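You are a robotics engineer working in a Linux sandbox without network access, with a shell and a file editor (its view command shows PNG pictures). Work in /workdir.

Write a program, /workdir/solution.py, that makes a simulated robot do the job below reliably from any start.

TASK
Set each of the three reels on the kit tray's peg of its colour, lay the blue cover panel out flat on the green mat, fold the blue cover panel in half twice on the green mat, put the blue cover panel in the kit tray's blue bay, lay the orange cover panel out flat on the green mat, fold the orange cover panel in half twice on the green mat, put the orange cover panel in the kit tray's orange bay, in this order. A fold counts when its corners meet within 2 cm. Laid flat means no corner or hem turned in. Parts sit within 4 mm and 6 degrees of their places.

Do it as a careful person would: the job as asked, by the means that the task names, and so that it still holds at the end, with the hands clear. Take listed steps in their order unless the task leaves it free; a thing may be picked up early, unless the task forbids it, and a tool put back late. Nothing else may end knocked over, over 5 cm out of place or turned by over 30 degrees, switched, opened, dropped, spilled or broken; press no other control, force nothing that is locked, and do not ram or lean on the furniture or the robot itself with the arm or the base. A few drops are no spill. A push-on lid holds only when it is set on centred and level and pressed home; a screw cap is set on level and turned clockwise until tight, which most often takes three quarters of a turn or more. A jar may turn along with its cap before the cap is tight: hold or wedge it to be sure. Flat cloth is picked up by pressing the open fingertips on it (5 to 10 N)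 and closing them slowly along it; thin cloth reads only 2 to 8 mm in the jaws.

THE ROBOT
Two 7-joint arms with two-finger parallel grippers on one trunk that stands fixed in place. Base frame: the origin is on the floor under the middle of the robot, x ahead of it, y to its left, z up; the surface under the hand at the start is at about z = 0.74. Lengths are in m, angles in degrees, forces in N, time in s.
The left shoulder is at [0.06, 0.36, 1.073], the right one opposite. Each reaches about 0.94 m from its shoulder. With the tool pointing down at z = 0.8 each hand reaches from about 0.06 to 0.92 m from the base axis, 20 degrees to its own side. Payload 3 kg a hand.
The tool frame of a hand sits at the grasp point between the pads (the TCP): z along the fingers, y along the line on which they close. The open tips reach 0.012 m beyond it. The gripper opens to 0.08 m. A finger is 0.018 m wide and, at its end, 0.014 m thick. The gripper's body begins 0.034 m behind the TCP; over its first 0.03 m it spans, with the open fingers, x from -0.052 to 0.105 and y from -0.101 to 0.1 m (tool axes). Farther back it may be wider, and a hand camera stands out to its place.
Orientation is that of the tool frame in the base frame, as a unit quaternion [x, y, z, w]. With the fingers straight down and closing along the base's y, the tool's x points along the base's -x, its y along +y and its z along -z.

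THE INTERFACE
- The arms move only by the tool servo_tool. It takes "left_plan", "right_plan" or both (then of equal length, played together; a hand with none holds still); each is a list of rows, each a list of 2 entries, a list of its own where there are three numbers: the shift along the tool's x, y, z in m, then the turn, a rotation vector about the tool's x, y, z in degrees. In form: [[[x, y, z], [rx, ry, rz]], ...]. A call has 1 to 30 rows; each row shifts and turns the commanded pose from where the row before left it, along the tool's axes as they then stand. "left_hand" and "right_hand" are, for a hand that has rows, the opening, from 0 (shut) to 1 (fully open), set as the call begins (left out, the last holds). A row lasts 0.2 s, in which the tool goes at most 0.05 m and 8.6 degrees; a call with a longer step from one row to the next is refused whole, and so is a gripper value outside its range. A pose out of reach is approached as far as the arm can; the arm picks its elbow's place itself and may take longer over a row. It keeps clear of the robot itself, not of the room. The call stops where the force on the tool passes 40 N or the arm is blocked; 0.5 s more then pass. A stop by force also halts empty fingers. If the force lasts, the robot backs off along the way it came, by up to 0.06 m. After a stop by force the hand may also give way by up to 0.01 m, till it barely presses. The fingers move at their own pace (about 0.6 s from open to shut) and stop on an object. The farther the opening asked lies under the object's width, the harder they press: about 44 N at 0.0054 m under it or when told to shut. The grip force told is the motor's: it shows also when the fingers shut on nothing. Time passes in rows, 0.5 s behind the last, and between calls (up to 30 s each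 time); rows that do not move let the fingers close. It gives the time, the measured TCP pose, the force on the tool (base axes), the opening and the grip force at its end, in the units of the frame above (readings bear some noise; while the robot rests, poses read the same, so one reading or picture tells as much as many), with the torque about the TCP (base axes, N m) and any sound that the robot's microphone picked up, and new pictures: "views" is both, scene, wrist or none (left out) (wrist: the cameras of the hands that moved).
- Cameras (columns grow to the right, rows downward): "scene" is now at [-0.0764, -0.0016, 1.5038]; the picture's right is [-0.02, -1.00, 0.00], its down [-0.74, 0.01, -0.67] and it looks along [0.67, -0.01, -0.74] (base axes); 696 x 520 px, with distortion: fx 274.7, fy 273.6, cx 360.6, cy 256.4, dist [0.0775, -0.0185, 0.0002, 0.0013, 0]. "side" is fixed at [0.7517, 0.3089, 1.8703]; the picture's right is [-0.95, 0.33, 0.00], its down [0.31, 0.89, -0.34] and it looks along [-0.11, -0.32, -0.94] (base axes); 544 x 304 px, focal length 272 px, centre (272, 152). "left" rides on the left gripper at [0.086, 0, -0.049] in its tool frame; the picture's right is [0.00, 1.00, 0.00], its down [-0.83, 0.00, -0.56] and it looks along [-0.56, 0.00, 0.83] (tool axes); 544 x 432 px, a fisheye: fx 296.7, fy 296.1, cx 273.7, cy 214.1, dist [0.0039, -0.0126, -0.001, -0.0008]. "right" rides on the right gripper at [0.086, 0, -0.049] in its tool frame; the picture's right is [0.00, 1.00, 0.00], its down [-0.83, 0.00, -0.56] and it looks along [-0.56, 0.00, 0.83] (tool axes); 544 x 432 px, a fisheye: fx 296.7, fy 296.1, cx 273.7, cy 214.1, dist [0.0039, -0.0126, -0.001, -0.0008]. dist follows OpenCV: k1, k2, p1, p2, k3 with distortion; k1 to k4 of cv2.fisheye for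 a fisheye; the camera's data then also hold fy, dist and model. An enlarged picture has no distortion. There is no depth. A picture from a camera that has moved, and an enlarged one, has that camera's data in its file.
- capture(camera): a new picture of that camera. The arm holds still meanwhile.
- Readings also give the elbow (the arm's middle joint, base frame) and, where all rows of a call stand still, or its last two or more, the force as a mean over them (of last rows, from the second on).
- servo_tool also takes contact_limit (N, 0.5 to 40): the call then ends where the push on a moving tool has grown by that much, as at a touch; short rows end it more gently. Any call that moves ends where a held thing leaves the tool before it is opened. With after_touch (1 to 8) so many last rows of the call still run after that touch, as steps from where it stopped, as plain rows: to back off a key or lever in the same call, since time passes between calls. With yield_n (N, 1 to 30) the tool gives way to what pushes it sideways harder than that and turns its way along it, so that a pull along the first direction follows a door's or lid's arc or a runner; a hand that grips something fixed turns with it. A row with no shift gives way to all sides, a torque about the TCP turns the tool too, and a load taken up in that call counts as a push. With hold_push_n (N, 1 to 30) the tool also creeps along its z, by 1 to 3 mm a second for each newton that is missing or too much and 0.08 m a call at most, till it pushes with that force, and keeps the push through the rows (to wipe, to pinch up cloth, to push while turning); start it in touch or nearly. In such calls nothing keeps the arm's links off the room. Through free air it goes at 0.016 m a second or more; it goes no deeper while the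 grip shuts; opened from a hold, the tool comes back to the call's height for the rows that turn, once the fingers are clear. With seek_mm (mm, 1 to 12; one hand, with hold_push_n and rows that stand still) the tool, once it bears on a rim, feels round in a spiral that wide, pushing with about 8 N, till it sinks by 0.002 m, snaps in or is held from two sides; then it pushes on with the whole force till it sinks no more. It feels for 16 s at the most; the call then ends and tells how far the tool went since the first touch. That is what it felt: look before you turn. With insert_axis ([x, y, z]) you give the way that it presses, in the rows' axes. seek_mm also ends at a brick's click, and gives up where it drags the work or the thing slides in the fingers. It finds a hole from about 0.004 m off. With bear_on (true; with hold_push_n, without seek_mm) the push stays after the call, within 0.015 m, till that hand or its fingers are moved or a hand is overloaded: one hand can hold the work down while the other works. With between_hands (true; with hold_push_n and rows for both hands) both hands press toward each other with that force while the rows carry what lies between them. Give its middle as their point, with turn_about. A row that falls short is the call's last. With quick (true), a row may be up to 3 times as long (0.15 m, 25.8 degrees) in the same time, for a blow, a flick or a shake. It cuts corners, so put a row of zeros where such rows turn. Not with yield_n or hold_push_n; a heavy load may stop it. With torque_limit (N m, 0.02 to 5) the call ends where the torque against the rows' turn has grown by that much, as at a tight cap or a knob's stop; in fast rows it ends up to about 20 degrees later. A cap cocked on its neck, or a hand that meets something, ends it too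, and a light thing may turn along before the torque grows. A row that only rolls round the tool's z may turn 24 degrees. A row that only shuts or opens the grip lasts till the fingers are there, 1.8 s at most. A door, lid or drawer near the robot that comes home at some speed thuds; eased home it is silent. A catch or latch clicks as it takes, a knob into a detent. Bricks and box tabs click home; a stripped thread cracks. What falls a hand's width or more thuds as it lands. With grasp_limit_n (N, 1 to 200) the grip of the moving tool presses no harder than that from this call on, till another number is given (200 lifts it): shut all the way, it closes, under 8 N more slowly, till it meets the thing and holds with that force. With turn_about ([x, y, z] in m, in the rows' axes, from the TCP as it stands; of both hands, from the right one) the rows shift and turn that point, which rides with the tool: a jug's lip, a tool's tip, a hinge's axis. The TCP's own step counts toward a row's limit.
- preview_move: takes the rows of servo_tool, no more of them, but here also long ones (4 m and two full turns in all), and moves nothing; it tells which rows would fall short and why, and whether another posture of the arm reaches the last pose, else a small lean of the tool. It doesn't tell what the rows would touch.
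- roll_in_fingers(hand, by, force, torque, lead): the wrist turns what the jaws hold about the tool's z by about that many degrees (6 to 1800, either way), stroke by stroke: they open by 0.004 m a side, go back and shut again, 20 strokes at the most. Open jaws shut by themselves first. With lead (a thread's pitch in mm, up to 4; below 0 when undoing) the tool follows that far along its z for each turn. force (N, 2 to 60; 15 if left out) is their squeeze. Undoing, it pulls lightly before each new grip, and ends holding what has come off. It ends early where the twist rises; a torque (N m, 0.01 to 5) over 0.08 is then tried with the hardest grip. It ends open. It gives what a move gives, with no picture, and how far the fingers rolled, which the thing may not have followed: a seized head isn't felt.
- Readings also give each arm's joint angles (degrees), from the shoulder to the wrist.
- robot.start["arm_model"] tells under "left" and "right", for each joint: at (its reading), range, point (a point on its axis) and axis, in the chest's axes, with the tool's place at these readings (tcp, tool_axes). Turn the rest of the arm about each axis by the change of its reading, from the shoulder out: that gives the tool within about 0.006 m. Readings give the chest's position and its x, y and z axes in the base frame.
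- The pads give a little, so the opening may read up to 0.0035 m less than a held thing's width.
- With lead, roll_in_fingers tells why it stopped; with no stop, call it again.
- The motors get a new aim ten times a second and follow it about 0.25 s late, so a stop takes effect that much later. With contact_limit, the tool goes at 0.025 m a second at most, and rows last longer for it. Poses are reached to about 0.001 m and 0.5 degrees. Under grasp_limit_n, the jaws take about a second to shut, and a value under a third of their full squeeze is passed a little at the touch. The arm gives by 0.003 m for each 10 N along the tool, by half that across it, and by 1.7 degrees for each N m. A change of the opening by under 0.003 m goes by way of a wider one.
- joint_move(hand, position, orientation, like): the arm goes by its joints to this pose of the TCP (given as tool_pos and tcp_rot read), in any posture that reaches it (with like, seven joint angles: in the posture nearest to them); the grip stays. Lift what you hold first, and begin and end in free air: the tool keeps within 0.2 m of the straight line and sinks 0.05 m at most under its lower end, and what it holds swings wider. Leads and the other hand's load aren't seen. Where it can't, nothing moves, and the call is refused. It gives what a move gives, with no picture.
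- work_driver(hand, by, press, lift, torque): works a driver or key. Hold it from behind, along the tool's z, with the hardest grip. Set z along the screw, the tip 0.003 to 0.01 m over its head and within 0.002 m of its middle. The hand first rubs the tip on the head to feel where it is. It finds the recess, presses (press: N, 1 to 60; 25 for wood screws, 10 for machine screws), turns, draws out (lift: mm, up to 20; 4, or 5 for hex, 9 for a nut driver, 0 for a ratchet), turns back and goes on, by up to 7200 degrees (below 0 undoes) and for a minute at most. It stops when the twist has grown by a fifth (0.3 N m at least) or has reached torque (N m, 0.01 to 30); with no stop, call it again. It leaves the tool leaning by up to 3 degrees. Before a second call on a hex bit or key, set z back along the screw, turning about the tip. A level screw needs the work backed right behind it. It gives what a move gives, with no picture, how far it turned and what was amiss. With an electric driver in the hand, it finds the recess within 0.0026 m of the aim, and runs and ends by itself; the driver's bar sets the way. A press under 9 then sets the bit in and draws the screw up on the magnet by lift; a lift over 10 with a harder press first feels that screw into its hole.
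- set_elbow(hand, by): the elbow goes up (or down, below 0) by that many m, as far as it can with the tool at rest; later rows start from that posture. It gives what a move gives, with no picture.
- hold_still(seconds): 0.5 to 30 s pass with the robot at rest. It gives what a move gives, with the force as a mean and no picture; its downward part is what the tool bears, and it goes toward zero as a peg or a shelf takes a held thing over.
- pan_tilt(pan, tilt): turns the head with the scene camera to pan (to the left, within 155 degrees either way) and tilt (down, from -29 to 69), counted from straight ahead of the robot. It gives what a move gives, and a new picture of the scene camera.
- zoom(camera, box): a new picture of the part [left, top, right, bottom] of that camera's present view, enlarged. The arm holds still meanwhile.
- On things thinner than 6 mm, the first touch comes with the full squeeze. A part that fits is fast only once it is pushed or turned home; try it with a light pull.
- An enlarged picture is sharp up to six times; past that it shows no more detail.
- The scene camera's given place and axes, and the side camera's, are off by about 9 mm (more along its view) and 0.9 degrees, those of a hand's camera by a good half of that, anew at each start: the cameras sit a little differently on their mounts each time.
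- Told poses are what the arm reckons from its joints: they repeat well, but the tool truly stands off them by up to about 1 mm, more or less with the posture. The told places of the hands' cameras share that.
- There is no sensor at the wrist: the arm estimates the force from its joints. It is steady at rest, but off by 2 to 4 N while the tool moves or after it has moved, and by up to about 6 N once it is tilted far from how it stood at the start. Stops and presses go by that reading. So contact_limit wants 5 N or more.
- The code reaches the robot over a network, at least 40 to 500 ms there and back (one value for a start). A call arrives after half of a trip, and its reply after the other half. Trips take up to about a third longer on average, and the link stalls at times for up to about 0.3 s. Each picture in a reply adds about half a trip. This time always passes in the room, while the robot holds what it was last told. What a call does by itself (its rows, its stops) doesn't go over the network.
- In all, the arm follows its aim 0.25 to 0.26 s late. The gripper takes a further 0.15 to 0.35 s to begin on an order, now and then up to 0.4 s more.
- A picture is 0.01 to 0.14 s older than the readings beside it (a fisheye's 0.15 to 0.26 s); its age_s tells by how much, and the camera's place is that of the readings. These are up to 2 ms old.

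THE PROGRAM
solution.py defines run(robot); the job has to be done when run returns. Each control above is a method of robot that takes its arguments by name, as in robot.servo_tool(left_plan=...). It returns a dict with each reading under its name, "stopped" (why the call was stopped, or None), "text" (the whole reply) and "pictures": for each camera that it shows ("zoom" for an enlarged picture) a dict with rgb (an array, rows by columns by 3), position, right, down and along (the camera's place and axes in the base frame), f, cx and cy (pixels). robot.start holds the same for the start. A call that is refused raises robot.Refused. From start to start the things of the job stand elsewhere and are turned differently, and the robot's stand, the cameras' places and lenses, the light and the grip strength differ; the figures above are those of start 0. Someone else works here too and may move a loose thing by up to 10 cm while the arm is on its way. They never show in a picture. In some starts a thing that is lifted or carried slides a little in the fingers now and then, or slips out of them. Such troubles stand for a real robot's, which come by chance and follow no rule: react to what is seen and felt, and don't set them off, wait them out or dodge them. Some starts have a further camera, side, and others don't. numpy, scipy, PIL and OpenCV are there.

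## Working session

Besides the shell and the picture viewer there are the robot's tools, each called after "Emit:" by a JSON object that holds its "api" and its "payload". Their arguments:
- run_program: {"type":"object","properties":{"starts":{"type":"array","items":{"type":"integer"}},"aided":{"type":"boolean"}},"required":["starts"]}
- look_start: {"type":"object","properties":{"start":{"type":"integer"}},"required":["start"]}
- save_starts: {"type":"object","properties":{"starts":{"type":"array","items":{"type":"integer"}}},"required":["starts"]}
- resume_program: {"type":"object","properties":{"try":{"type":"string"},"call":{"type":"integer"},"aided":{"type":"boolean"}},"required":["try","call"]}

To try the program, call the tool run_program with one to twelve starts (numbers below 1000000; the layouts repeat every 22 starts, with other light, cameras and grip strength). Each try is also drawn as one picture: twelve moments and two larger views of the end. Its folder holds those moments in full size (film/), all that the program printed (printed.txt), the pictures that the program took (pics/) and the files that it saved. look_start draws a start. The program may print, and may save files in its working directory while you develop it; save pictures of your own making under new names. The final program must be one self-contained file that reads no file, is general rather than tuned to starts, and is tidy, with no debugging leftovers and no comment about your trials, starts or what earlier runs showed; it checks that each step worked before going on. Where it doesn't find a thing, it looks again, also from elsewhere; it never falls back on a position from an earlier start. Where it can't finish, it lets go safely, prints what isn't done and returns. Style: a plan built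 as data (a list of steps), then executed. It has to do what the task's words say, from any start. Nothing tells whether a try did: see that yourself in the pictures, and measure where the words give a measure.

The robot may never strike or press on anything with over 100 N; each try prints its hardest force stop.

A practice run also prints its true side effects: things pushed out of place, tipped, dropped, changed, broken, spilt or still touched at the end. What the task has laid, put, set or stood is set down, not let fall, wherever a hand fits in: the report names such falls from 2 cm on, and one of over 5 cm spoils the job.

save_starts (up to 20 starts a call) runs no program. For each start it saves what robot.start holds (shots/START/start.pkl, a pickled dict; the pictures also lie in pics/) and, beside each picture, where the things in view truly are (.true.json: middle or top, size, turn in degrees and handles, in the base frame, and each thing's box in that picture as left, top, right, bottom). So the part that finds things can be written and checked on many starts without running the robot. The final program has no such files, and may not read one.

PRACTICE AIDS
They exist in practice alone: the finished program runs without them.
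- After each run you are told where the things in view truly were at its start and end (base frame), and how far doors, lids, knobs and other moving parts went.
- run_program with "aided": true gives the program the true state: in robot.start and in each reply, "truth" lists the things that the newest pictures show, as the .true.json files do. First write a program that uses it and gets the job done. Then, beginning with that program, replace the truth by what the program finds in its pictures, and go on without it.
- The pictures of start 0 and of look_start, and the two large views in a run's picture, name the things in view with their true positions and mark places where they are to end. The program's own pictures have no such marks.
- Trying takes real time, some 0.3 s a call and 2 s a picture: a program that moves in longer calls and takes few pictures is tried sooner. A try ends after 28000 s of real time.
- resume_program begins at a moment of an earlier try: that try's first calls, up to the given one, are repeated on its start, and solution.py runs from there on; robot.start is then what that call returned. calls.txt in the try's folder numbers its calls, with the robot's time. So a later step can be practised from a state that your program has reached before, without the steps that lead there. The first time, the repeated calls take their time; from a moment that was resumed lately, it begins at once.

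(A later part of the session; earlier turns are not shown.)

```bash
cd /workdir && cat src/g_cloth.py
```

```text
def see_panel(bench, colour, whole_table=True, hint=0.0):
    """The panel's outline by the head camera: anywhere left of the tray, or more exactly on the mat."""
    low, high = (bench.mat - (0.25, 0.24), bench.table[1]) if whole_table else (bench.mat - 0.22, bench.mat + 0.22)
    sheet = find_sheet(bench.eyes.head(low, high), colour, low, high, hint)
    if sheet is None:
        raise Trouble(f'the {colour} panel is not to be seen')
    return sheet.by_three_corners() if whole_table else sheet


def see_from_above(bench, colour, xy, hint):
    """The outline of a folded panel, free of the error that its thickness causes in a slanting view."""
    yaw = wrap(hint + 90, easy_yaw('right', xy), 180)
    xy = SHOULDER['right'] + unit(xy - SHOULDER['right']) * min(reach('right', xy), 0.7)
    sheet = find_sheet(bench.eyes.above('right', xy, 0.28, yaw), colour, xy - 0.24, xy + 0.24, hint, MAT_Z + 0.003)
    if sheet is None:
        raise Trouble(f'the {colour} panel is not to be seen')
    return sheet


def see_folded(bench, colour, folds, hint, xy=None):
    """The outline of a panel that should be folded so many times. Looks anew if it was laid down at xy, or after trouble."""
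    if xy is None and bench.cloth is None:
        bench.arms.park()
        xy = see_panel(bench, colour, whole_table=False).middle
    if xy is not None:
        bench.cloth = see_from_above(bench, colour, xy, hint)
    if not 0.42 / folds < bench.cloth.area / PANEL.prod() < 0.52 / folds + 0.05:
        raise Trouble(f'the {colour} panel is not folded well')
    return bench.cloth


def sink(arms, depths, rows):
    return arms.play({hand: np.linspace(arms.at(hand), raised(arms.at(hand), -depth), rows + 1) for hand, depth in depths.items()}, rest=2)


def press(arms, touches, jaws, force):
    """Sets the open fingertips down in the poses where they just touch, and loads them with that force."""
    arms.move({hand: [raised(q, 0.05), raised(q, 0.02)] for hand, q in touches.items()}, jaws=jaws)
    for _ in range(6):
        arms.move({hand: [raised(q, 0.007), raised(q, 0.002)] for hand, q in touches.items()})
        stopped = sink(arms, {hand: arms.at(hand)[2] - q[2] + force * GIVE for hand, q in touches.items()}, 5)
        for _ in range(2):
            if not stopped and any(abs(arms.push(hand) - force) > 2.8 for hand in touches):
                stopped = sink(arms, {hand: np.clip((force - arms.push(hand)) * GIVE, -0.001, 0.002) for hand in touches}, 2)
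        if not stopped:
            return
    raise Trouble('the fingertips do not come to rest on the cloth')


def slide(bench, sheet, goal, turn, beyond=0.0):
    """Presses two fingertips on a flat panel, as far ahead as can be, and draws it along. Tells whether there was a way."""
    arms, shift, things = bench.arms, goal - sheet.middle, bench.obstacles()
    ahead = heading(shift)
    follow = lambda xy: np.array([sheet.middle + s * shift + turned(xy - sheet.middle, s * turn) for s in np.linspace(0, 1, 9)])
    options = []
    for x, y, yaw in itertools.product(np.arange(-0.15, 0.151, 0.01), np.arange(-0.15, 0.151, 0.01), (0, 90)):
        spot = sheet.middle + turned((x, y), sheet.yaw)
        off = turned(spot - sheet.middle, -ahead) - (min(0.17, 0.06 + 2 * length(shift)), 0)
        options.append((length(off * (1, 2)) + 0.03 * abs(towards(sheet.yaw + yaw + 90) @ towards(ahead)), spot, sheet.yaw + yaw))
    best = (np.inf, None, None)
    for cost, spot, yaw in sorted(options, key=lambda option: option[0]):
        if cost > best[0]:
            break
        tips = [spot + side * 0.047 * towards(yaw + 90) for side in (1, -1)]
        tracks = np.concatenate([follow(tip) for tip in tips])
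        level = bench.on_mat(tracks)
        if (level.min() < 0.011 and level.max() > -0.011 or tracks[:, 0].min() < max(beyond, bench.table[0, 0] + 0.02)
                or min(map(sheet.inside, tips)) < 0.015):
            continue
        for hand, half, pitch in itertools.product(HANDS, (0, 180), (0, 20)):
            z = bench.floor(tips[0]) + tip_height(pitch) + LAYER
            way = [pose(xy, z, yaw + half + turn * i / 8, pitch) for i, xy in enumerate(follow(spot))]
            reaches = [reach(hand, wrist(q)) for q in way[::4]]
            outward = level.min() > 0 and reaches[-1] > reaches[0]
            extra = max(0, 0.56 - min(reaches)) * (3 if outward else 0.3) + twist(hand, way[4]) / 1e4 + pitch / 500
            if (cost + extra < best[0] and reaches[0] > 0.36 and max(reaches) < REACH and max(twist(hand, q) for q in way) < 140
                    and min(clearance(q, things) for q in way) > 0.008):
                best = cost + extra, hand, way
    _, hand, way = best
    if hand is None:
        return False
    arms.alone(hand, raised(way[0], 0.105), jaws=0.08, elbows_out=True)
    press(arms, {hand: way[0]}, 0.08, 6)
    arms.glide({hand: [pose(way[-1], arms.at(hand)[2], *way[-1][3:])]}, step=0.012, turn=3, hold_push_n=7)
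    arms.park([hand])
    return True


def bring(bench, sheet, goal, turn=None, beyond=0.0):
    """Slides the panel to that place, or as much of the way as the hands can. Unless a turn is given, it ends square to the mat."""
    if turn is None:
        across, along = np.linalg.norm(np.diff(sheet.corners[:3], axis=0), axis=1)
        turn = wrap(-sheet.yaw + 90 * (across > along + 0.03), 0, 180)
    if not any(slide(bench, sheet, sheet.middle + share * (goal - sheet.middle), share * turn, beyond) for share in (1, 0.7, 0.4)):
        raise Trouble('there is no way to slide the panel')


def pinch(bench, touches, force=8):
    """Gathers a pleat of one layer between the fingertips."""
    arms = bench.arms
    press(arms, touches, PINCH_JAWS, force)
    bench.picked.update(touches)
    arms.wait(touches, 1, jaws=0, grasp_limit_n=1.5 * force)
    arms.wait(touches, 2, jaws=0, grasp_limit_n=200)
    if not all(0.0008 < arms.width(hand) < 0.007 for hand in touches):
        raise Trouble('the fingers did not get hold of the cloth')


def lift_corner(bench, sheet, corner):
    """Turns up the edge next to the mat beside its near (0) or far (1) corner, and draws that corner over the mat's rim.
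    First the panel has to lie so that there is room for a finger, and that the other corner passes outside the mat."""
    arms, inward, (aside, deeper) = bench.arms, sheet.yaw + 90, PEEL_SPOTS[bench.misses % len(PEEL_SPOTS)]
    edge = sheet.edge(sheet.corners[corner] + turned((0.03, aside * SQUARE[corner, 0]), inward), inward + 180)
    if bench.on_mat(edge - 0.014 * towards(inward)) > -0.011 or abs(sheet.corners[1 - corner] - bench.mat)[0] < MAT_HALF[0] + 0.018:
        bring(bench, sheet, bench.mat + ((0.285, -0.058)[corner], 0.402))
        return
    hand = 'right' if reach('right', edge) < REACH - 0.02 else 'left'
    start = Hold(edge + deeper * towards(inward), inward, sheet.yaw, 0, TABLE_Z)
    end = Hold(np.minimum(edge + (0.018, 0), bench.mat + (0.14, 0.15)), inward, sheet.yaw, 0)
    bench.misses += 1
    peel(bench, hand, start)
    bench.misses = 0
    arms.go(hand, start.pose(0.024, 0.016), start.pose(0, 0.025), end.pose(0.04, 0.02), end.pose(0.02, 0.006, 10), step=0.01)
    arms.wait([hand], 1, jaws=0.008)
    bench.picked.clear()
    arms.go(hand, end.pose(0.012, 0.010, 5), end.pose(-0.003, 0.02), step=0.008, jaws=0.035)
    arms.park()


def set_aside(bench, colour):
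    """Slides a panel off the other one and away. If its near corner lies on the mat, it stays there, to lead it back over the rim."""
    for _ in range(3):
        sheet = see_panel(bench, colour)
        if (sheet.rim - bench.mat)[:, 0].min() > 0.127:
            return
        turn = np.clip(sheet.yaw, -12, -6) - sheet.yaw
        corner = bench.mat + (0.141, 0.155 if bench.on_mat(sheet.corners[0]) > 0.004 else 0.23)
        bring(bench, sheet, corner + turned(sheet.middle - sheet.corners[0], turn), turn, bench.mat[0] + 0.10)


def untuck(bench, colour, sheet):
    """Slides the panel sideways, away from the corner that is turned in, so that it rolls out."""
    yaw = wrap(cv2.minAreaRect(np.float32(sheet.rim))[2], 0, 90)
    outline = turned(sheet.rim, -yaw)
    box = np.where(SQUARE > 0, outline.max(0), outline.min(0))
    side = SQUARE[np.argmax([np.linalg.norm(outline - corner, axis=1).min() for corner in box]), 1]
    for shift in (0.11, 0.17) if side < 0 else (-0.02,):
        bring(bench, sheet, sheet.middle + (0, shift), 0)
        sheet = see_panel(bench, colour)


def lay_flat(bench, colour):
    """Slides the panel from its place on the table onto the mat, till it lies there open and square.
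    Its leading corner would tuck under at the mat's rim, so it is lifted over unless it lies on the mat already."""
    mat = bench.mat
    bench.arms.park()
    if colour == 'blue':
        set_aside(bench, 'orange')
    for _ in range(11):
        sheet = see_panel(bench, colour)
        (x, y), (far_x, far_y) = sheet.middle - mat, sheet.corners[1] - mat
        if bench.on_mat(sheet.rim).min() > -0.016:
            sheet = see_panel(bench, colour, whole_table=False)
            if sheet.is_flat():
                return
            untuck(bench, colour, sheet)
        elif far_x > MAT_HALF[0] + 0.005 and bench.on_mat(sheet.corners[0]) < 0.004 and x > 0.1:
            lift_corner(bench, sheet, 0)
        elif far_x < MAT_HALF[0] + 0.005 and far_y > MAT_HALF[1] - 0.004:
            lift_corner(bench, sheet, 1)
        elif abs(x - PANEL_AT[0]) < 0.04 and y < 0.335:
            bring(bench, sheet, mat + PANEL_AT)
        else:
            bring(bench, sheet, mat + (PANEL_AT[0] - 0.008, min(y, 0.315)))
    raise DeadEnd(f'the {colour} panel does not come to lie flat on the mat')


def fold_once(bench, colour):
    """Lifts the panel by both ends of its middle line and lays it down doubled: the crease to the left,
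    and the near hem, with both its layers, a little over the table's edge."""
    arms = bench.arms
    arms.park()
    sheet = see_panel(bench, colour, whole_table=False)
    if sheet.area < 0.93 * PANEL.prod():
        raise Trouble(f'the {colour} panel does not lie open')
    recess = sheet.local(sheet.corners[[0, 3]])[:, 0] - sheet.local(sheet.edge(sheet.middle, sheet.yaw + 180))[0]
    aims = np.array([-0.0038, -0.0045]) - 0.0023 * np.sign(recess.mean())
    near, far = (sheet.edge(sheet.middle + aim * towards(sheet.yaw + 90), sheet.yaw + way) - PINCH_INSET[hand] * towards(sheet.yaw + way)
                 for hand, way, aim in zip(HANDS, (180, 0), aims))
    middle, half, line = (near + far) / 2, length(far - near) / 2, heading(far - near)

    def hands(xy, z, yaw):
        return {hand: pose(xy - SIDE[hand] * half * towards(yaw), z + tip_height(pitch), yaw + 180, pitch) for hand, pitch in PINCH_PITCH.items()}

    arms.travel(hands(middle, 0.856, line), jaws=PINCH_JAWS, elbows_out=True)
    pinch(bench, hands(middle, MAT_Z + LAYER, line))
    slant = -float(np.clip(heading((PANEL[1] / 2, recess.max() + 0.002)), 0, 6))
    end = np.array([bench.table[0, 0] - 0.012 + PINCH_INSET['left'] + half, bench.handy + PANEL[1] / 4])
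    stages = [hands(middle, 0.7865, line)] + [hands(end + y * towards(slant - 90), z, slant) for y, z in
                                            ((0.07, 0.9015), (0.21, 0.9065), (0.17, 0.8715), (0.04, 0.7665), (0, 0.7515))]
    arms.lift(HANDS, 0.78, step=0.025)
    arms.move({hand: [stage[hand] for stage in stages] for hand in HANDS}, step=0.025)
    bench.let_go(HANDS, jaws=0.06)
    arms.park()
    see_folded(bench, colour, 1, 0, end - (0, PANEL[1] / 4))


def peel(bench, hand, hold, jaws=0.044):
    """One finger pushes the edge up and over; then the other finger shuts on it."""
    arms, touch = bench.arms, hold.pose(*PEEL[0], jaws)
    arms.alone(hand, raised(touch, 0.11), jaws=jaws, elbows_out=True)
    press(arms, {hand: touch}, jaws, 4)
    sunk = arms.at(hand)[2] - touch[2]
    for spot in PEEL[1:]:
        arms.glide({hand: [raised(hold.pose(*spot, jaws), sunk * (spot[1] == 0))]}, step=0.004, turn=4)
    shut_on(bench, {hand: hold}, PEEL[-1], jaws)


def shut_on(bench, holds, spot, jaws):
    """The inner finger of each hand shuts on the outer one, which stays where it is."""
    arms = bench.arms
    poses = lambda gap: {hand: hold.pose(*spot, gap) for hand, hold in holds.items()}
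    bench.picked.update(poses(0))
    for gap in jaws * np.array([0.75, 0.5, 0.25, 0]):
        arms.play({hand: [poses(gap + jaws / 4)[hand], q] for hand, q in poses(gap).items()}, rest=1, jaws=gap, grasp_limit_n=200)
    arms.wait(holds, 2, jaws=0)
    if not all(0.0008 < arms.width(hand) < 0.008 for hand in holds):
        raise Trouble('the fingers did not get hold of the cloth')


def take_hem(bench, holds, overhangs):
    """One finger of each hand goes under the hem that hangs over the table's edge and lifts it into the jaws."""
    arms = bench.arms
    if min(overhangs.values()) < 0.002:
        raise Trouble("the panel does not reach over the table's edge")
    lean, deep = (22, 0.019) if bench.table[0, 0] > 0.28 else (19, 0.017)
    ways = {}
    for hand, hold in holds.items():
        touch = min(-0.004, (deep - 0.003) * math.tan(math.radians(lean)) - overhangs[hand])
        spots = [(0.05, 0.03), (touch - 0.013, 0.014), (touch - 0.013, -deep), (touch, -deep), (min(-0.004, touch + 0.005), -0.010),
                 (-0.003, -0.002), (0.004, 0.005), HEM_CLAMP]
        ways[hand] = [hold.pose(*spot, lean, 0.08) for spot in spots]
    ahead = max(0.03, 0.37 - bench.table[0, 0])
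    arms.travel({hand: raised(hold.pose(ahead, 0.10, 10, 0.08), 0, (0, 0.05 * SIDE[hand])) for hand, hold in holds.items()},
                jaws=0.08, elbows_out=True)
    arms.move({hand: way[:3] for hand, way in ways.items()}, step=0.025, rest=1)
    arms.move({hand: way[3:] for hand, way in ways.items()}, step=0.005, rest=1)
    shut_on(bench, holds, (*HEM_CLAMP, lean), 0.08)
    lead(arms, holds, (0.03, 0.033, 10), (0.055, 0.06, 5), step=0.025)


def lead(arms, holds, *spots, **options):
    """Moves the hands, in step, through spots that are counted from their holds."""
    arms.move({hand: [hold.pose(*spot) for spot in spots] for hand, hold in holds.items()}, rest=1, **options)


def release_hem(bench, holds, jaws):
    """Opens the leaning jaws and backs them off, so that the hem falls outward and lies flat."""
    lead(bench.arms, holds, (0, 0.011, 18), jaws=0.009)
    lead(bench.arms, holds, (-0.004, 0.015, 12), (-0.018, 0.030, 5), step=0.008, jaws=jaws)
    bench.picked.clear()
    lead(bench.arms, holds, (-0.018, 0.06, 0), (0.08, 0.13, 0))


def nearest_tip(sheet):
    """The corner of an outline that points at the robot."""
    return sheet.rim[sheet.rim[:, 0] < sheet.rim[:, 0].min() + 0.003].mean(0) - (0.0015, 0)


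def see_tip(bench, colour, aim):
    """Where the corner that was laid at that aim really lies."""
    low, high = aim - (0.05, 0.13), aim + 0.13
    sheet = find_sheet(bench.eyes.head(low, high), colour, low, high, z=TABLE_Z)
    return aim if sheet is None or length(nearest_tip(sheet) - aim) > 0.045 else nearest_tip(sheet)


def fold_again(bench, colour):
    """Lifts the doubled panel by its near hem, trails it back onto the mat aslant, and folds the held hem onto the free one.
    All four corners then lie together, a little over the table's edge."""
    arms, sheet, rim = bench.arms, see_folded(bench, colour, 1, 0), bench.table[0, 0]
    near, far = sheet.corners[:2]
    holds = side_by_side(np.array([rim, near[1] + 0.021 + SPAN / 2]), 0, TABLE_Z)
    grips = {hand: turned(hold.edge - near, -heading(far - near)) for hand, hold in holds.items()}
    aim, hem = bench.stack_at, np.interp(heading(far - near), (-7, 0), (0.008, 0.015))
    aslant = lambda tip, share: {hand: Hold(tip + turned((share * (grip[0] + hem), grip[1]), SKEW), SKEW, SKEW - 90 * SIDE[hand],
                                            SPLAY, TABLE_Z) for hand, grip in grips.items()}

    def trail(holds, *spots, **options):
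        """Like lead, but a hand that grips closer to the hem keeps ahead by as much along the cloth, which runs at the last angle."""
        arms.move({hand: [hold.pose(*np.add(spot[:2], (0.018 - grips[hand][0]) * towards(spot[3])), spot[2]) for spot in spots]
                   for hand, hold in holds.items()}, rest=1, **options)

    take_hem(bench, holds, {hand: rim - sheet.edge(hold.edge + (0.05, 0), 180)[0] for hand, hold in holds.items()})
    bench.picked.update({hand: hold.pose(0.16, 0.015) for hand, hold in holds.items()})
    lead(arms, holds, (0.08, 0.10, 5), step=0.025)
    arms.raise_elbow('right', 0.03)
    aside = aim[1] - near[1]
    lead(arms, holds, (0.13, 0.19, 0, 0, 0.4 * aside), (0.15, 0.29, -10, 0, 0.9 * aside), step=0.025)
    trail(aslant(aim, 0), (-0.015, 0.28, -15, 90), step=0.02, turn=5)
    trail(aslant(aim, 0), (-0.005, 0.24, -15, 90), (0.05, 0.205, -15, 80), (0.115, 0.163, -12, 65), (0.17, 0.121, -10, 50),
          (0.21, 0.082, -8, 40), step=0.02)
    lands = aslant(see_tip(bench, colour, aim) + turned((0, 0.003), SKEW), 1)
    lead(arms, lands, (0.13, 0.118, 0), (0.078, 0.084, 5), (0.025, 0.036, 12), step=0.015)
    lead(arms, lands, (0.008, 0.017, 16), (0, 0.011, 18), step=0.012)
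    release_hem(bench, lands, 0.035)
    see_folded(bench, colour, 2, SKEW, aim + (0.11, 0))


def take_corners(bench, colour, tip):
    """Takes the four corners in the right hand. If a layer stays on the table, lays the others back on it."""
    arms, rim = bench.arms, bench.table[0, 0]
    pick = Hold(np.array([rim, tip[1]]), 0, 90, 0, TABLE_Z)
    arms.park(['left'])
    take_hem(bench, {'right': pick}, {'right': rim - tip[0]})
    if Chart(bench.eyes.camera('right'), pick.edge + (0.004, -0.025), pick.edge + 0.025, TABLE_Z, 0.002).mask(colour).mean() > 0.2:
        back = {'right': Hold(pick.edge + (HEM_GRIP, 0), 0, 90, 0, TABLE_Z)}
        lead(arms, back, (0.008, 0.017, 16), (0, 0.011, 18), step=0.012)
        release_hem(bench, back, 0.022)
        raise Trouble('the fingers missed a layer')
    bench.picked['right'] = pick.pose(0.06, 0.015)
    return pick


def stow(bench, colour):
    """Takes the folded panel by its four corners and trails it into its bay along the diagonal."""
    arms, packet = bench.arms, see_folded(bench, colour, 2, SKEW)
    tip = nearest_tip(packet)
    flap = bench.table[0, 0] - tip[0] + HEM_GRIP
    drop, free = bay_hold(bench, bench.tray, colour, flap, -packet.yaw), length(PANEL / 2) - flap
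    pick = take_corners(bench, colour, tip)
    arms.go('right', pick.pose(0.08, 0.10, 5), step=0.025)
    arms.raise_elbow('right', 0.2)
    arms.go('right', pick.pose(0.14, 0.23), pick.pose(0.14, 0.30), drop.pose(free - 0.005, 0.30), step=0.025, turn=6, rest=3)
    lead(arms, {'right': drop}, *[(along * free, up * free + 0.011, lean) for along, up, lean in TRAIL], step=0.015)
    release_hem(bench, {'right': drop}, 0.022)
    bench.stowed.add(colour)


def check_bay(bench, colour):
    """Makes sure that the panel lies folded in its bay."""
    middle = bench.tray.place((0, BAY_AT[colour]))
    packet = see_folded(bench, colour, 2, bench.tray.yaw + 90, middle)
    if length(packet.middle - middle) > 0.04:
        raise Trouble(f'the {colour} panel is not in its bay')
```

```bash
cd /workdir && cat src/a_base.py src/z_plan.py src/d_bench.py; ls runs | tail -20; grep -n "def edge" -A22 src/c_find.py
```

```text
"""Kit job: three reels onto their pegs, two cover panels folded twice and put into their bays."""
import itertools
import math

import cv2
import numpy as np
from scipy.optimize import least_squares
from scipy.spatial.transform import Rotation

# Sizes of the furniture, the parts and the robot (m).
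TABLE_Z, MAT_Z = 0.740, 0.742
MAT_HALF = np.array([0.160, 0.195])
MAT_LINES = np.linspace(-0.148, 0.148, 7), np.linspace(-0.183, 0.183, 8)
TABLE_FROM_MAT = np.array([[-0.19, -0.60], [0.51, 0.58]])
PANEL = np.array([0.28, 0.34])
PANEL_AT = np.array([-0.012, -0.006])  # where on the mat a panel is laid out
LAYER = 0.0009
SPAN, SPLAY = 0.131, -13  # how close the hands can work side by side, and the pitch that this takes
TRAY_HALF = np.array([0.118, 0.206])
BAY_Z, STRIP_Z, PEG_Z = 0.744, 0.766, 0.810
BAY_AT = {'blue': -0.1155, 'orange': 0.1155}
BAY_MARK_HALF = np.array([0.088, 0.0665])
PEG_AT = {'blue': -0.0785, 'black': 0.0, 'orange': 0.0785}
REELS = {'orange': (0.018, 0.050), 'blue': (0.018, 0.050), 'black': (0.025, 0.034)}  # radius, height
HANDS = ('left', 'right')
SIDE = {'left': 1, 'right': -1}
SHOULDER = {hand: np.array([0.06, 0.36 * SIDE[hand]]) for hand in HANDS}
REACH = 0.77  # from the shoulder, with the tool upright near the table
TIP = 0.0124  # height of the TCP when the fingertips touch a surface
GIVE = 0.0003  # how far the arm gives along the tool for each newton
CAMERA = np.array([0.086, 0, -0.049])
HAND_BODY = (-0.052, -0.101, -0.3), (0.105, 0.101, -0.034)
DOWN = Rotation.from_quat([0, 1, 0, 0])
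REST = [[0, 0, 0], [0, 0, 0]]
SQUARE = np.array([[-1, -1], [1, -1], [1, 1], [-1, 1]])  # near right, far right, far left, near left

# The outer fingertip's way at an edge that it turns up: inward and upward from the edge (m), and the hand's lean.
PEEL = [(-0.007, 0, 2), (0.002, 0, 2), (0.004, 0.004, 2), (0.008, 0.011, 2), (0.015, 0.018, 2), (0.019, 0.005, 2)]
PEEL_SPOTS = [(0.055, 0.001), (0.063, 0.003), (0.048, 0.004)]  # to try in turn: from the corner, and in from the seen edge
PINCH_JAWS, PINCH_PITCH, PINCH_INSET = 0.039, {'left': 16, 'right': -8}, {'left': 0.0155, 'right': 0.0175}
SKEW = -45  # how the twice folded panel is turned on the mat
# The way of a hand that trails a hanging panel down: back and up in parts of its length, and the hand's lean.
TRAIL = [(0.98, 1.0, 0), (0.95, 0.86, 5), (0.62, 0.68, 10), (0.33, 0.44, 15), (0.13, 0.2, 18), (0.03, 0.05, 18), (0, 0, 18)]
HEM_CLAMP = (0.010, 0.013)  # where a hem lifted at the table's edge is shut in: inward and upward from that edge
HEM_GRIP = 0.015  # how far in from the table's edge the cloth then leaves the jaws


class Trouble(Exception):
    """A step did not go as it should."""


class DeadEnd(Trouble):
    """Trouble that another attempt will not mend."""


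def length(v):
    return float(np.linalg.norm(v))


def unit(v):
    return np.asarray(v, float) / length(v)


def heading(v):
    return math.degrees(math.atan2(v[1], v[0]))


def towards(degrees):
    return np.array([math.cos(math.radians(degrees)), math.sin(math.radians(degrees))])


def turned(points, degrees):
    return np.asarray(points, float) @ np.array([towards(degrees), towards(degrees + 90)])


def wrap(degrees, middle=0.0, period=360.0):
    return (degrees - middle + period / 2) % period - period / 2 + middle


def ring(radius, count=12):
    return radius * np.array([towards(360 * i / count) for i in range(count)])


def at_height(xy, z):
    xy = np.asarray(xy, float)
    return np.concatenate([xy, np.broadcast_to(z, xy.shape[:-1])[..., None]], -1)


def pose(xy, z, yaw=0.0, pitch=0.0, roll=0.0):
    """Tool pointing down. At yaw 0 the camera is on the robot's side and the jaws close along y;
    a positive pitch swings the fingers to the camera's side."""
    return np.array([xy[0], xy[1], z, yaw, pitch, roll], float)


def raised(q, dz, shift=(0, 0)):
    return q + [*shift, dz, 0, 0, 0]


def attitude(q):
    return Rotation.from_euler('z', q[3], degrees=True) * DOWN * Rotation.from_euler('XY', q[:3:-1], degrees=True)


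def tip_height(pitch):
    """Height of the TCP when the tips of the pitched fingers touch a surface."""
    return TIP * math.cos(math.radians(pitch)) + 0.009 * abs(math.sin(math.radians(pitch)))


def reach(hand, xy):
    return length(np.asarray(xy)[:2] - SHOULDER[hand])


def wrist(q):
    return (q[:3] - attitude(q).apply((0, 0, 0.19)))[:2]


def easy_yaw(hand, xy):
    """The yaw in the middle of the wrist's range, which spans 164 degrees to either side."""
    return heading(np.asarray(xy)[:2] - SHOULDER[hand]) - 45 * SIDE[hand]


def twist(hand, q):
    return abs(wrap(q[3] - easy_yaw(hand, q)))


def clearance(q, points, jaws=0.08):
    """How far the open hand stays from these points on its way down to a pose."""
    local = attitude(q).inv().apply(points - q[:3])
    fingers = (-0.010, -jaws / 2 - 0.02, -0.3), (0.010, jaws / 2 + 0.02, 0.012)
    return min(np.maximum(low - local, local - high).max(1).min() for low, high in (fingers, HAND_BODY))


def linkage(model, joints):
    """Place and axes of the tool, and place of the elbow, at these joint angles, relative to the chest."""
    turns = Rotation.from_rotvec(np.radians(joints - model['at'])[:, None] * model['axis']).as_matrix()
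    axes, shift, points = np.eye(3), np.zeros(3), []
    for turn, point in zip(turns, model['point']):
        points.append(axes @ point + shift)
        axes = axes @ turn
        shift = points[-1] - axes @ point
    return axes @ model['tcp'] + shift, axes @ np.transpose(model['tool_axes']), points[3]


class Arms:
    """Moves the two hands through poses given in the base frame."""

    def __init__(self, robot):
        self.robot = robot
        self.state = dict(robot.start)
        self.middle = 0.0

    def call(self, control, **arguments):
        try:
            reply = getattr(self.robot, control)(**arguments)
        except self.robot.Refused as refusal:
            raise Trouble(f'{control} was refused: {refusal}') from refusal
        self.state.update(reply)
        return reply

    def at(self, hand):
        place, turn = self.state[hand + '_tool_pos'], Rotation.from_quat(self.state[hand + '_tcp_rot'])
        yaw = wrap(heading(turn.as_matrix()[:2, 1]) - 90, easy_yaw(hand, place))
        roll, pitch, _ = (attitude(pose(place, 0, yaw)).inv() * turn).as_euler('XYZ', degrees=True)
        return pose(place, place[2], yaw, pitch, roll)

    def width(self, hand):
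        return self.state[hand + '_gripper_width']

    def push(self, hand):
        return self.state[hand + '_ft_force'][2]

    def play(self, ways, rest=0, jaws=None, **options):
        """One row from each pose of a hand's way to the next. Tells why it stopped, if it did."""
        rows = {}
        for hand, way in ways.items():
            rows[hand] = []
            for a, b in zip(way[:-1], way[1:]):
                back = attitude(a).inv()
                rows[hand].append([back.apply(b[:3] - a[:3]).tolist(),
                                   (back * attitude(b)).as_rotvec(degrees=True).tolist()])
            rows[hand] += [REST] * rest
            if jaws is not None:
                options[hand + '_hand'] = float(np.clip(jaws / 0.08, 0, 1))
        for first in range(0, max(map(len, rows.values())), 30):
            reply = self.call('servo_tool', **{hand + '_plan': r[first:first + 30] for hand, r in rows.items()}, **options)
            if reply['stopped']:
                return reply['stopped']
        return None

    def glide(self, goals, step=0.045, turn=8.0, **options):
        """Goes through each hand's list of poses in straight lines, the hands in step."""
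        ways = {hand: [self.at(hand)] for hand in goals}
        for leg in zip(*goals.values()):
            leg = [pose(q, q[2], wrap(q[3], easy_yaw(hand, q)), *q[4:]) for hand, q in zip(goals, leg)]
            shifts = [goal - way[-1] for goal, way in zip(leg, ways.values())]
            count = max(max(length(d[:3]) / step, length(d[3:]) / turn) for d in shifts)
            for goal, way in zip(leg, ways.values()):
                way.extend(np.linspace(way[-1], goal, max(1, math.ceil(count - 1e-6)) + 1)[1:])
        return self.play(ways, **options)

    def move(self, goals, **options):
        """A glide that has to arrive."""
        stopped = self.glide(goals, **options)
        if stopped:
            raise Trouble('a move was ' + stopped)
        for hand, way in goals.items():
            if length(self.at(hand)[:3] - way[-1][:3]) > 0.012:
                raise Trouble(f'the {hand} hand fell short of {np.round(way[-1], 3)}')

    def go(self, hand, *way, **options):
        self.move({hand: way}, **options)

    def feel(self, hand, goal):
        """Down to a pose, slowly. Tells whether something firm stopped the hand before it."""
        for _ in range(4):
            before = self.at(hand)[2]
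            if not self.glide({hand: [goal]}, contact_limit=6) or self.at(hand)[2] < goal[2] + 0.002:
                return False
            if self.push(hand) > 5 or before - self.at(hand)[2] < 0.002:
                break
        return True

    def wait(self, hands, rows=1, **options):
        return self.play({hand: [] for hand in hands}, rest=rows, **options)

    def lift(self, hands, z, **options):
        """Straight up to that height, unless the hand is higher already."""
        for _ in range(3):
            goals = {hand: [raised(self.at(hand), z - self.at(hand)[2])] for hand in hands if self.at(hand)[2] < z - 0.005}
            if not goals or not self.glide(goals, **options):
                break

    def posture(self, hand, q, swing):
        """Joint angles for a pose, with the elbow swung outward by that much, but never close to the room's wall."""
        model, chest, wanted = self.robot.start['arm_model'][hand], self.state['chest position'], attitude(q).as_matrix()
        low, high = np.transpose(model['range'])
        low[1] = 0 if swing > 0.08 else low[1]
        bearing = heading(wrist(q) - SHOULDER[hand])

        def misfit(joints):
            place, axes, elbow = linkage(model, joints)
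            outward = SIDE[hand] * turned(elbow[:2] - SHOULDER[hand], -bearing)[1]
            return np.concatenate([300 * (place + chest - q[:3]), 40 * (axes - wanted).ravel(),
                                   0.2 * np.maximum(0, np.maximum(low + 8 - joints, joints - high + 8)),
                                   [0.002 * joints[2], 15 * (outward - swing), 100 * max(0, self.middle - 0.485 - elbow[1])]])

        out = -SIDE[hand] * bearing
        roll = out + SIDE[hand] * wrap(q[3], easy_yaw(hand, q))
        guess = [out - 50, 40, 60, 135, -80, 40, roll + 30] if swing > 0.08 else [out, 10, 0, 115, 0, 55, roll]
        return least_squares(misfit, np.clip(guess, low + 1, high - 1), bounds=(low, high), max_nfev=40).x

    def travel(self, goals, jaws=None, elbows_out=False):
        """Empty hands, above everything on the table, by their joints. Near the shoulder an upright elbow leaves
        the wrist almost straight, where it chatters on contact and cannot tilt freely: then the elbows go out."""
        self.lift(goals, 0.86)
        if jaws is not None and any(abs(self.width(hand) - jaws) > 0.003 for hand in goals):
            self.wait(goals, 1, jaws=jaws)
        for hand, q in sorted(goals.items(), key=lambda goal: length(self.at(goal[0])[:3] - goal[1][:3])):
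            like = self.posture(hand, q, elbows_out * np.interp(reach(hand, q), [0.47, 0.53, 0.62], [0.28, 0.21, 0]))
            try:
                stopped = self.call('joint_move', hand=hand, position=q[:3].tolist(), like=like.tolist(),
                                    orientation=attitude(q).as_quat().tolist())['stopped']
            except Trouble:
                stopped = True
            if stopped:
                self.go(hand, q)

    def raise_elbow(self, hand, by):
        """Takes an elbow that was swung out away from the room's wall."""
        self.call('set_elbow', hand=hand, by=by)

    def park(self, hands=HANDS):
        """Clear of the table, of the other arm and of the head camera's view."""
        goals = {'left': pose((0.48, self.middle + 0.55), 1.15, -45), 'right': pose((0.53, self.middle - 0.32), 1.17, 70)}
        self.travel({hand: goals[hand] for hand in hands if length(self.at(hand)[:3] - goals[hand][:3]) > 0.05})

    def alone(self, hand, q, jaws=None, elbows_out=False):
        """One hand travels once the other is out of the way."""
        self.park([other for other in HANDS if other != hand])
        self.travel({hand: q}, jaws, elbows_out)


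def make_plan():
    """The job as a list of steps: what is to be done, by which function, with which arguments."""
    plan = [('find the mat', Bench.find_mat, ())]
    plan += [(f'set reel {number} of {len(REELS)} on its peg', set_reel, ()) for number in range(1, len(REELS) + 1)]
    for colour in ('blue', 'orange'):
        plan += [(f'make room for the {colour} panel', place_tray, (colour,)),
                 (f'lay the {colour} panel out flat on the mat', lay_flat, (colour,)),
                 (f'fold the {colour} panel in half', fold_once, (colour,)),
                 (f'fold the {colour} panel in half again', fold_again, (colour,)),
                 (f'have the {colour} bay within reach', place_tray, (colour,)),
                 (f'put the {colour} panel in its bay', stow, (colour,)),
                 (f'see the {colour} panel lie folded in its bay', check_bay, (colour,))]
    return plan + [('put the tray back', return_tray, ())]


def carry_out(bench, name, action, arguments, attempts=6):
    for _ in range(attempts):
        try:
            action(bench, *arguments)
            return True
        except Trouble as trouble:
            print(f'{name}: {trouble}')
            bench.recover()
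            if isinstance(trouble, DeadEnd):
                break
    return False


def run(robot):
    bench = Bench(robot)
    plan = make_plan()
    for number, step in enumerate(plan):
        if not carry_out(bench, *step):
            print('Not done:', '; '.join(name for name, _, _ in plan[number:]))
            break
    else:
        print('The job is done.')
    carry_out(bench, 'clear the hands', lambda b: b.arms.park(), (), 2)


class Bench:
    """The robot at the table, and what it knows of the things there."""

    def __init__(self, robot):
        self.arms = Arms(robot)
        self.eyes = Eyes(self.arms)
        self.mat = self.table = self.wall = self.handy = self.stack_at = self.tray = self.tray_home = None
        self.reels = {}  # colour: where it stands on the table
        self.mounted, self.stowed = set(), set()
        self.tray_lag = 0.0  # by how many degrees the tray stays behind a turning hand
        self.cloth = None  # the outline of the panel in work, as last seen
        self.picked = {}  # hand: the pose in which it took what it holds
        self.looks = self.misses = 0

    def find_mat(self):
        if self.looks:
            self.eyes.wide = self.arms.call('pan_tilt', pan=8 * (-1) ** self.looks, tilt=48)['pictures']['scene']
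        self.looks += 1
        self.mat = self.eyes.calibrate(rise=0.03 * (self.looks - 1))
        self.table = self.mat + TABLE_FROM_MAT
        self.wall = at_height(np.linspace(self.table[0], (self.table[1, 0], self.table[0, 1]), 24) - (0, 0.015), 0.9)
        self.handy = np.clip(0, self.mat[1] - 0.07, self.mat[1] + 0.107)  # the y on the mat where both arms work best
        self.stack_at = np.array([self.table[0, 0] - 0.015, np.clip(self.mat[1] + 0.07, -0.015, 0.11)])  # where the four corners are to meet
        self.arms.middle = self.mat[1]

    def on_mat(self, xy):
        """How far within the mat's edge a point is."""
        return (MAT_HALF - np.abs(np.asarray(xy)[..., :2] - self.mat)).min(-1)

    def floor(self, xy):
        if self.tray.gap(xy[:2]) < 0:
            return BAY_Z + self.rise(self.tray)
        return MAT_Z if self.on_mat(xy) > 0 else TABLE_Z

    def rise(self, tray):
        """By how much the mat lifts the tray."""
        return (MAT_Z - TABLE_Z) * min(1.0, 3 * np.mean(self.on_mat(tray.walls()) > 0))

    def overview(self):
        """Looks over the whole table and finds the tray."""
        self.arms.park()
        view = self.eyes.head(*self.table)
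        if not (self.track_tray(view, 0.3) if self.tray else None):
            self.tray = search_tray(view, *self.table)
            if not self.track_tray(view, 0.3):
                raise Trouble('the tray is not to be seen')
        self.tray_home = self.tray_home or self.tray
        return view

    def track_tray(self, view, within=0.04):
        """Renews the tray's pose: by its two thread reels once they are on, as panels will hide the frames."""
        rise, tray = self.rise(self.tray), None
        if {'blue', 'orange'} <= self.mounted:
            blue, orange = (find_reel(view, colour, self.tray.peg(colour) - within, self.tray.peg(colour) + within, STRIP_Z + rise)
                            for colour in ('blue', 'orange'))
            if blue is not None and orange is not None and abs(length(orange - blue) - 2 * PEG_AT['orange']) < 0.008:
                tray = Tray((blue + orange) / 2, heading(orange - blue))
        tray = tray or fit_tray(view, self.tray, rise)
        self.tray = tray or self.tray
        return tray is not None

    def obstacles(self, without=None, tray=None):
        """The highest points of what stands on the table, and the room's wall at its right end."""
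        tray = tray or self.tray
        points = [at_height(np.concatenate([tray.walls(), tray.strip()]), STRIP_Z + 0.002), self.wall]
        for colour, (radius, height) in REELS.items():
            points.append(at_height(tray.peg(colour) + ring(radius if colour in self.mounted else 0.004), PEG_Z + 0.008))
            if colour in self.reels and colour != without:
                points.append(at_height(self.reels[colour] + ring(radius), MAT_Z + height))
        return np.concatenate(points)

    def let_go(self, hands, jaws=0.08, z=0.86):
        self.arms.wait(hands, 1, jaws=jaws)
        self.picked = {hand: q for hand, q in self.picked.items() if hand not in hands}
        self.arms.lift(hands, z)

    def recover(self):
        """After trouble: sets down what is still held where it was taken, and clears the hands."""
        self.cloth = None
        held = {hand: q for hand, q in self.picked.items() if self.arms.width(hand) > 0.0008}
        if held:
            heights = {hand: max(self.arms.at(hand)[2] - q[2], 0.006) for hand, q in held.items()}
            self.arms.glide({hand: [raised(q, heights[hand]), raised(q, 0.012)] for hand, q in held.items()}, step=0.025)
            self.arms.glide({hand: [raised(q, 0.001)] for hand, q in held.items()}, contact_limit=6)
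        for hand in HANDS:
            if hand in self.picked or self.arms.at(hand)[2] < 0.85:
                self.let_go([hand], jaws=self.arms.width(hand) + 0.02)
085_start0
085_start1
085_start12
085_start15
085_start16
085_start17
085_start19
085_start4
085_start5
085_start6
085_start7
085_start9
086_start15
086_start16
086_start18
086_start19
086_start2
086_start4
086_start6
086_start9
146:    def edge(self, start, direction):
147-        """Where a line from a point within leaves the outline."""
148-        local = turned(self.rim - start, -direction)
149-        return start + local[np.abs(local[:, 1]) < 0.004, 0].max() * towards(direction)
150-
151-    def is_flat(self):
152-        """Spread to its full size, with all four corners out."""
153-        diagonals = np.linalg.norm(self.corners[:2] - self.corners[2:], axis=1)
154-        return (self.area > 0.965 * PANEL.prod() and diagonals.sum() > 2 * length(PANEL) - 0.014
155-                and self.size.prod() < 1.2 * PANEL.prod())
156-
157-
158-def find_sheet(view, colour, low, high, hint=0.0, z=MAT_Z + LAYER):
159-    """The largest patch of that colour, or None if it is too small to be a panel."""
160-    chart = Chart(view, low, high, z, 0.001)
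161-    mask = chart.closed(chart.mask(colour), 0.004)
162-    rims = chart.outlines(mask & cv2.dilate(chart.opened(mask, 0.014), chart.disc(0.010)))
163-    return Sheet(rims[0], hint) if rims and cv2.contourArea(np.float32(rims[0])) > 0.008 else None
```

```bash
cd /workdir && cat dev/z4.py dev/hook.py dev/num.py; cat dev/ta.sh; cat dev/ed.py; ls runs/086* | head -30
```

```text
def tell(*a): trace('>>',*a)
def corners(o,yaw):
    C,t=own(DEV['colour']); C=C[[2,3,0,1]] if DEV['colour']=='orange' else C
    D=np.linalg.norm(C[:,None]-C[None],axis=2).max()
    return (f'M{D*1000:.0f} ' if D<.15 else '')+' '.join(mm([*turned(c[:2]-o[:2],-yaw),c[2]-.742]) for c in C)+f" top{t['top_z']*1000-742:.0f} o{t['lies_open']}"
after('see_tip',lambda r,b,c,aim: tell('flat',corners(aim,SKEW),'seen',mm(turned(r-aim,-SKEW))))
def shut_on(bench,holds,spot,jaws):
    o=np.array([bench.table[0,0],bench.mat[1]]); edge=abs(list(holds.values())[0].inward)<1
    if edge and DEV.get('more') and len(holds)==1: bench.eyes.camera('right'); tell('open',corners(o,0))
    _shut(bench,holds,spot,jaws)
    if edge and DEV.get('more'): bench.eyes.camera('right'); tell('shut',corners(o,0),'w',*[f'{bench.arms.width(h)*1000:.1f}' for h in holds])
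def _ab(r,b,c,xy,hint):
    if hint==SKEW: tell('fold2',corners(b.stack_at,SKEW),'seen',mm(turned(nearest_tip(r)-b.stack_at,-SKEW)),f'{r.yaw:.0f}',mm(r.size))
    elif hint==0: tell('fold1',state(c))
    else:
        inward=b.tray.yaw-90*np.sign(BAY_AT[c]); m=b.tray.place((0,BAY_AT[c]))
        tell('stowed',corners(m,inward),'seen',mm(turned(r.middle-m,-inward)),f'{wrap(r.yaw-inward,0,180):.0f}',mm(r.size),f'{r.area/PANEL.prod():.2f}')
after('see_from_above',_ab)
_rel=release_hem
def release_hem(bench,holds,jaws):
    _rel(bench,holds,jaws)
_re=Arms.raise_elbow
def _re2(self,hand,by):
    p,e=self.at(hand),np.array(self.state[hand+'_elbow']); _re(self,hand,by)
Arms.raise_elbow=_re2
def run(robot):
    bench=Bench(robot); N=DEV['N']=number(robot); DEV['more']=MORE
    TUNE.update(VARIANTS[(ORDER.index(N) if N in ORDER else 0)%len(VARIANTS)]); tell('VARIANT',VARIANTS[(ORDER.index(N) if N in ORDER else 0)%len(VARIANTS)])
    for name,action,args in make_plan()[:STEPS]:
        if args: DEV['colour']=args[0]
        if not carry_out(bench,name,action,args,2 if action in(fold_again,stow) else 1 if action is check_bay else 5) and 'reel' not in name and action is not check_bay: break
    try: bench.arms.park()
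    except Trouble: pass
    bench.eyes.head(*bench.table)

_ch=Chart.mask
def _ch2(self,colour):
    m=_ch(self,colour)
    if m.size<600: tell('left behind',f'{m.mean():.2f}')
    return m
Chart.mask=_ch2
after('untuck',lambda r,*a: tell('untuck'))


# ---------------- dev hook ----------------
import pickle as _pk, sys as _sys, time as _time
TR={}; LOG=[]; DEV=dict(colour='blue',n=0,t0=_time.time(),bench=None,f=open('trace.txt','w'))
def trace(*a): print(f"[{DEV['n']} t{DEV['bench'].arms.state['time_s']:.0f} w{_time.time()-DEV['t0']:.0f}]",*a,file=DEV['f'],flush=True)
def mm(v): return ','.join(f'{x*1000:.0f}' for x in np.ravel(v))
_call=Arms.call
def _call2(self,control,**k):
    try: r=_call(self,control,**k)
    except Trouble as e: trace('REFUSED',control,k.get('hand'),str(e)[-60:]); raise
    DEV['n']+=1
    if control=='servo_tool': DEV['text']=r.get('text','')
    for t in r.get('truth') or []: TR[t['name']]=t
    if DEV['bench'] and DEV['bench'].mat is not None and 'right_elbow' in r:
        DEV['ew']=min(DEV.get('ew',9),r['right_elbow'][1]-DEV['bench'].mat[1]+0.62); DEV['ez']=min(DEV.get('ez',9),r['right_elbow'][2])
    if control=='joint_move': trace('jm',k['hand'][0],np.round(r[k['hand']+'_joint angles']).astype(int).tolist(),r[k['hand']+'_elbow'],'err',mm(np.array(k['position'])-r[k['hand']+'_tool_pos']))
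    if control=='set_elbow': trace('elbow',k['hand'],f"{k['by']:.2f}",r[k['hand']+'_elbow'])
    who=[f.f_code.co_name for f,_ in __import__('traceback').walk_stack(_sys._getframe())]
    why=[w for w in who if w[0] not in '_<' and w not in('wrapped','call','play','glide','move','go','wait','both')][:3]
    who=[w for w in who if w not in('wrapped','call','play','glide','move','go','wait','_call2','camera','head','above','<lambda>','<genexpr>')][:3]
    if r.get('stopped') and 'feel' not in why: trace('STOP',why[0],r['stopped'][11:80],hands())
    elif 'short' in r.get('text','') : trace('SHORT',why[0],r['text'][max(0,r['text'].index('short')-80):][:200].replace(chr(10),' '))
    if 'hold_push_n' in k and 'slide' in why: trace('slid',hands())
    if control in('capture','zoom'):
        p=dict(list(r['pictures'].values())[0]); f=f"my_{DEV['n']:03d}_{who[0]}.png"; cv2.imwrite(f,p.pop('rgb')[...,::-1]); b=DEV['bench']
        LOG.append(dict(n=DEV['n'],tag=who,file=f,cam=k['camera'],pic=p,truth=r.get('truth'),errors=b.eyes.errors,mat=b.mat,state={k:v for k,v in self.state.items() if k.endswith(('_pos','_rot','_width'))}))
        _pk.dump(LOG,open('log.pkl','wb'))
    return r
Arms.call=_call2
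_init=Bench.__init__
def _init2(self,robot): _init(self,robot); DEV['bench']=self
Bench.__init__=_init2
def own(colour):
    t=TR.get(colour+' cover panel'); return (np.array(t['own_corners']),t) if t else (None,None)
def state(colour,yaw=0):
    C,t=own(colour)
    if C is None: return ''
    b=DEV['bench']; D=np.linalg.norm(C[:,None]-C[None],axis=2); top=f"top{t['top_z']*1000-742:.0f}"
    if D.max()<0.09:
        m=C.mean(0); return f"Q MAX {D.max()*1000:.0f} "+' '.join(mm([*turned(c[:2]-m[:2],-yaw),c[2]-0.742]) for c in C)+' '+top
    if D[0,1]<0.07 and D[2,3]<0.07:
        if colour=='orange': C=C[[2,3,0,1]]
        u=heading(C[2]-C[1]); return f"H near {mm(turned((C[0]-C[1])[:2],-u))} far {mm(turned((C[3]-C[2])[:2],-u))} ang {u:.1f} {top}"
    return f"F open {t['lies_open']} "+' '.join(mm(c-[*b.mat,0.742]) for c in C)+f" {top}"
def after(name,fn,owner=None):
    old=getattr(owner,name) if owner else globals()[name]
    def wrapped(*a,**k):
        try: r=old(*a,**k)
        except Trouble as e: trace(name,'TROUBLE',e,hands()); raise
        fn(r,*a,**k); return r
    setattr(owner,name,wrapped) if owner else globals().__setitem__(name,wrapped)
def sh(s): b=DEV['bench']; return f"@{mm(s.middle-b.mat)} yaw {s.yaw:.1f} size {mm(s.size)} area {s.area/PANEL.prod():.3f}"
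def hands(): a=DEV['bench'].arms; return ' '.join(f"{h[0]}:{mm(a.at(h)[:3]-[*DEV['bench'].mat,.742])} y{a.at(h)[3]:.0f} r{reach(h,a.at(h)):.2f} F{a.push(h):.0f} w{a.width(h)*1000:.1f}" for h in HANDS if a.at(h)[2]<0.9)
after('see_panel',lambda r,b,c,*a,**k: trace('see',c,sh(r),'diag',mm(np.linalg.norm(r.corners[:2]-r.corners[2:],axis=1)),'|',state(c)))
def _above(r,b,c,xy,hint):
    trace('above',c,sh(r),'|',state(c,r.yaw if hint==0 else hint))
after("see_from_above",_above)
after('press',lambda r,*a,**k: trace('press',hands(),'j6',[round(DEV['bench'].arms.state[h+'_joint angles'][5]) for h in a[1]]))
after('pinch',lambda r,*a,**k: trace('pinch',hands()))
def rel(colour,o,yaw):
    C,t=own(colour); return '' if C is None else ' '.join(mm([*turned(c[:2]-o[:2],-yaw),c[2]-.742]) for c in C)
after('lift_corner',lambda r,b,s,c: trace('lift_corner',c))
after('peel',lambda r,*a: trace('peel',hands()))
after('slide',lambda r,b,s,g,t,*a,**k: trace('slide',r,'to',mm(g-b.mat),f'{t:.0f}'))
after('take_reel',lambda r,b,h,c,g: trace('take',c,hands()))
after('mount_reel',lambda r,b,c: trace('mounted',c))
after('shift_tray',lambda r,b,g: trace('tray',mm(b.tray.middle-b.mat),f'{b.tray.yaw:.0f} goal',mm(g.middle-b.mat),f'{g.yaw:.0f}'))
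after('best_stroke',lambda r,b,g: trace('stroke',mm(r[1]),f'turn {r[0][-1][3]-r[0][0][3]:.0f} lag {b.tray_lag:.0f}'))
def _done(r,b,name,*a): trace('==',name,r,f"elbow-wall {DEV.pop('ew',0):.2f} elbowz {DEV.pop('ez',0):.2f}")
after('carry_out',_done)

_move=Arms.move
def _move2(self,goals,**k):
    try: _move(self,goals,**k)
    except Trouble as e: trace('MOVE',e,hands(),DEV['text'][:420].replace(chr(10),' '),[(self.state[h+'_joint angles'],self.state[h+'_elbow']) for h in goals]); raise
Arms.move=_move2


START = {0.4726: 0, 0.5902: 1, 0.4973: 2, 0.604: 3, 0.4666: 4, 0.6206: 5, 0.5028: 6, 0.6357: 7, 0.4763: 8, 0.6134: 9, 0.6061: 10, 0.5906: 11, 0.6506: 12, 0.5061: 13, 0.5463: 14, 0.5122: 15, 0.5319: 16, 0.507: 17, 0.6659: 18, 0.591: 19, 0.5177: 20, 0.5416: 21, 0.5139: 22, 0.4993: 23, 0.6409: 40, 0.5927: 62, 0.5776: 84, 0.5211: 106, 0.5643: 128, 0.5245: 150, 0.6151: 172, 0.6556: 194, 0.5004: 216, 0.5286: 238, 0.554: 260}
def number(robot): return START.get(robot.start['left_tool_pos'][0],0)
def joints(): a=DEV['bench'].arms; return ' '.join(f"{h[0]}{np.round(a.state[h+'_joint angles']).astype(int).tolist()}".replace(' ','') for h in HANDS)
_shut=shut_on
after('take_hem',lambda r,b,h,o: tell('overhangs',mm(list(o.values()))))
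#!/bin/bash
# ta.sh run pattern [width]: trace lines of all starts of a run
cd /workdir; for f in $(ls -v runs/${1}_start*/trace.txt); do echo "== $(dirname $f | sed 's/.*start//')"; grep -E "$2" $f | sed -E 's/^\[[0-9]+ t[0-9]+ w[0-9]+\] (>> )?//; s/ y-?[0-9]+ r0/ r0/g; s/above (blue|orange) @[^|]*\|//' | cut -c1-${3:-170}; done
def sub(f,a,b,n=1):
    s=open(f).read(); assert s.count(a)>=1,(f,a); open(f,'w').write(s.replace(a,b) if n==0 else s.replace(a,b,n))
A='src/a_base.py'; B='src/b_eyes.py'; G='src/g_cloth.py'; E='src/e_reels.py'; D='src/d_bench.py'; C='src/c_find.py'; F='src/f_tray.py'; Z='src/z_plan.py'
runs/086_start15:
calls.txt
film
film.png
log.pkl
my_003_calibrate.png
my_004_calibrate.png
my_006_calibrate.png
my_009_calibrate.png
my_011_calibrate.png
my_013_overview.png
my_015_take_reel.png
my_020_mount_reel.png
my_026_mount_reel.png
my_028_overview.png
my_030_take_reel.png
my_035_mount_reel.png
my_041_mount_reel.png
my_043_overview.png
my_045_take_reel.png
my_054_take_reel.png
my_059_mount_reel.png
my_065_mount_reel.png
my_067_overview.png
my_070_shift_tray.png
my_079_overview.png
my_082_shift_tray.png
my_091_overview.png
my_092_see_panel.png
my_100_see_panel.png
```

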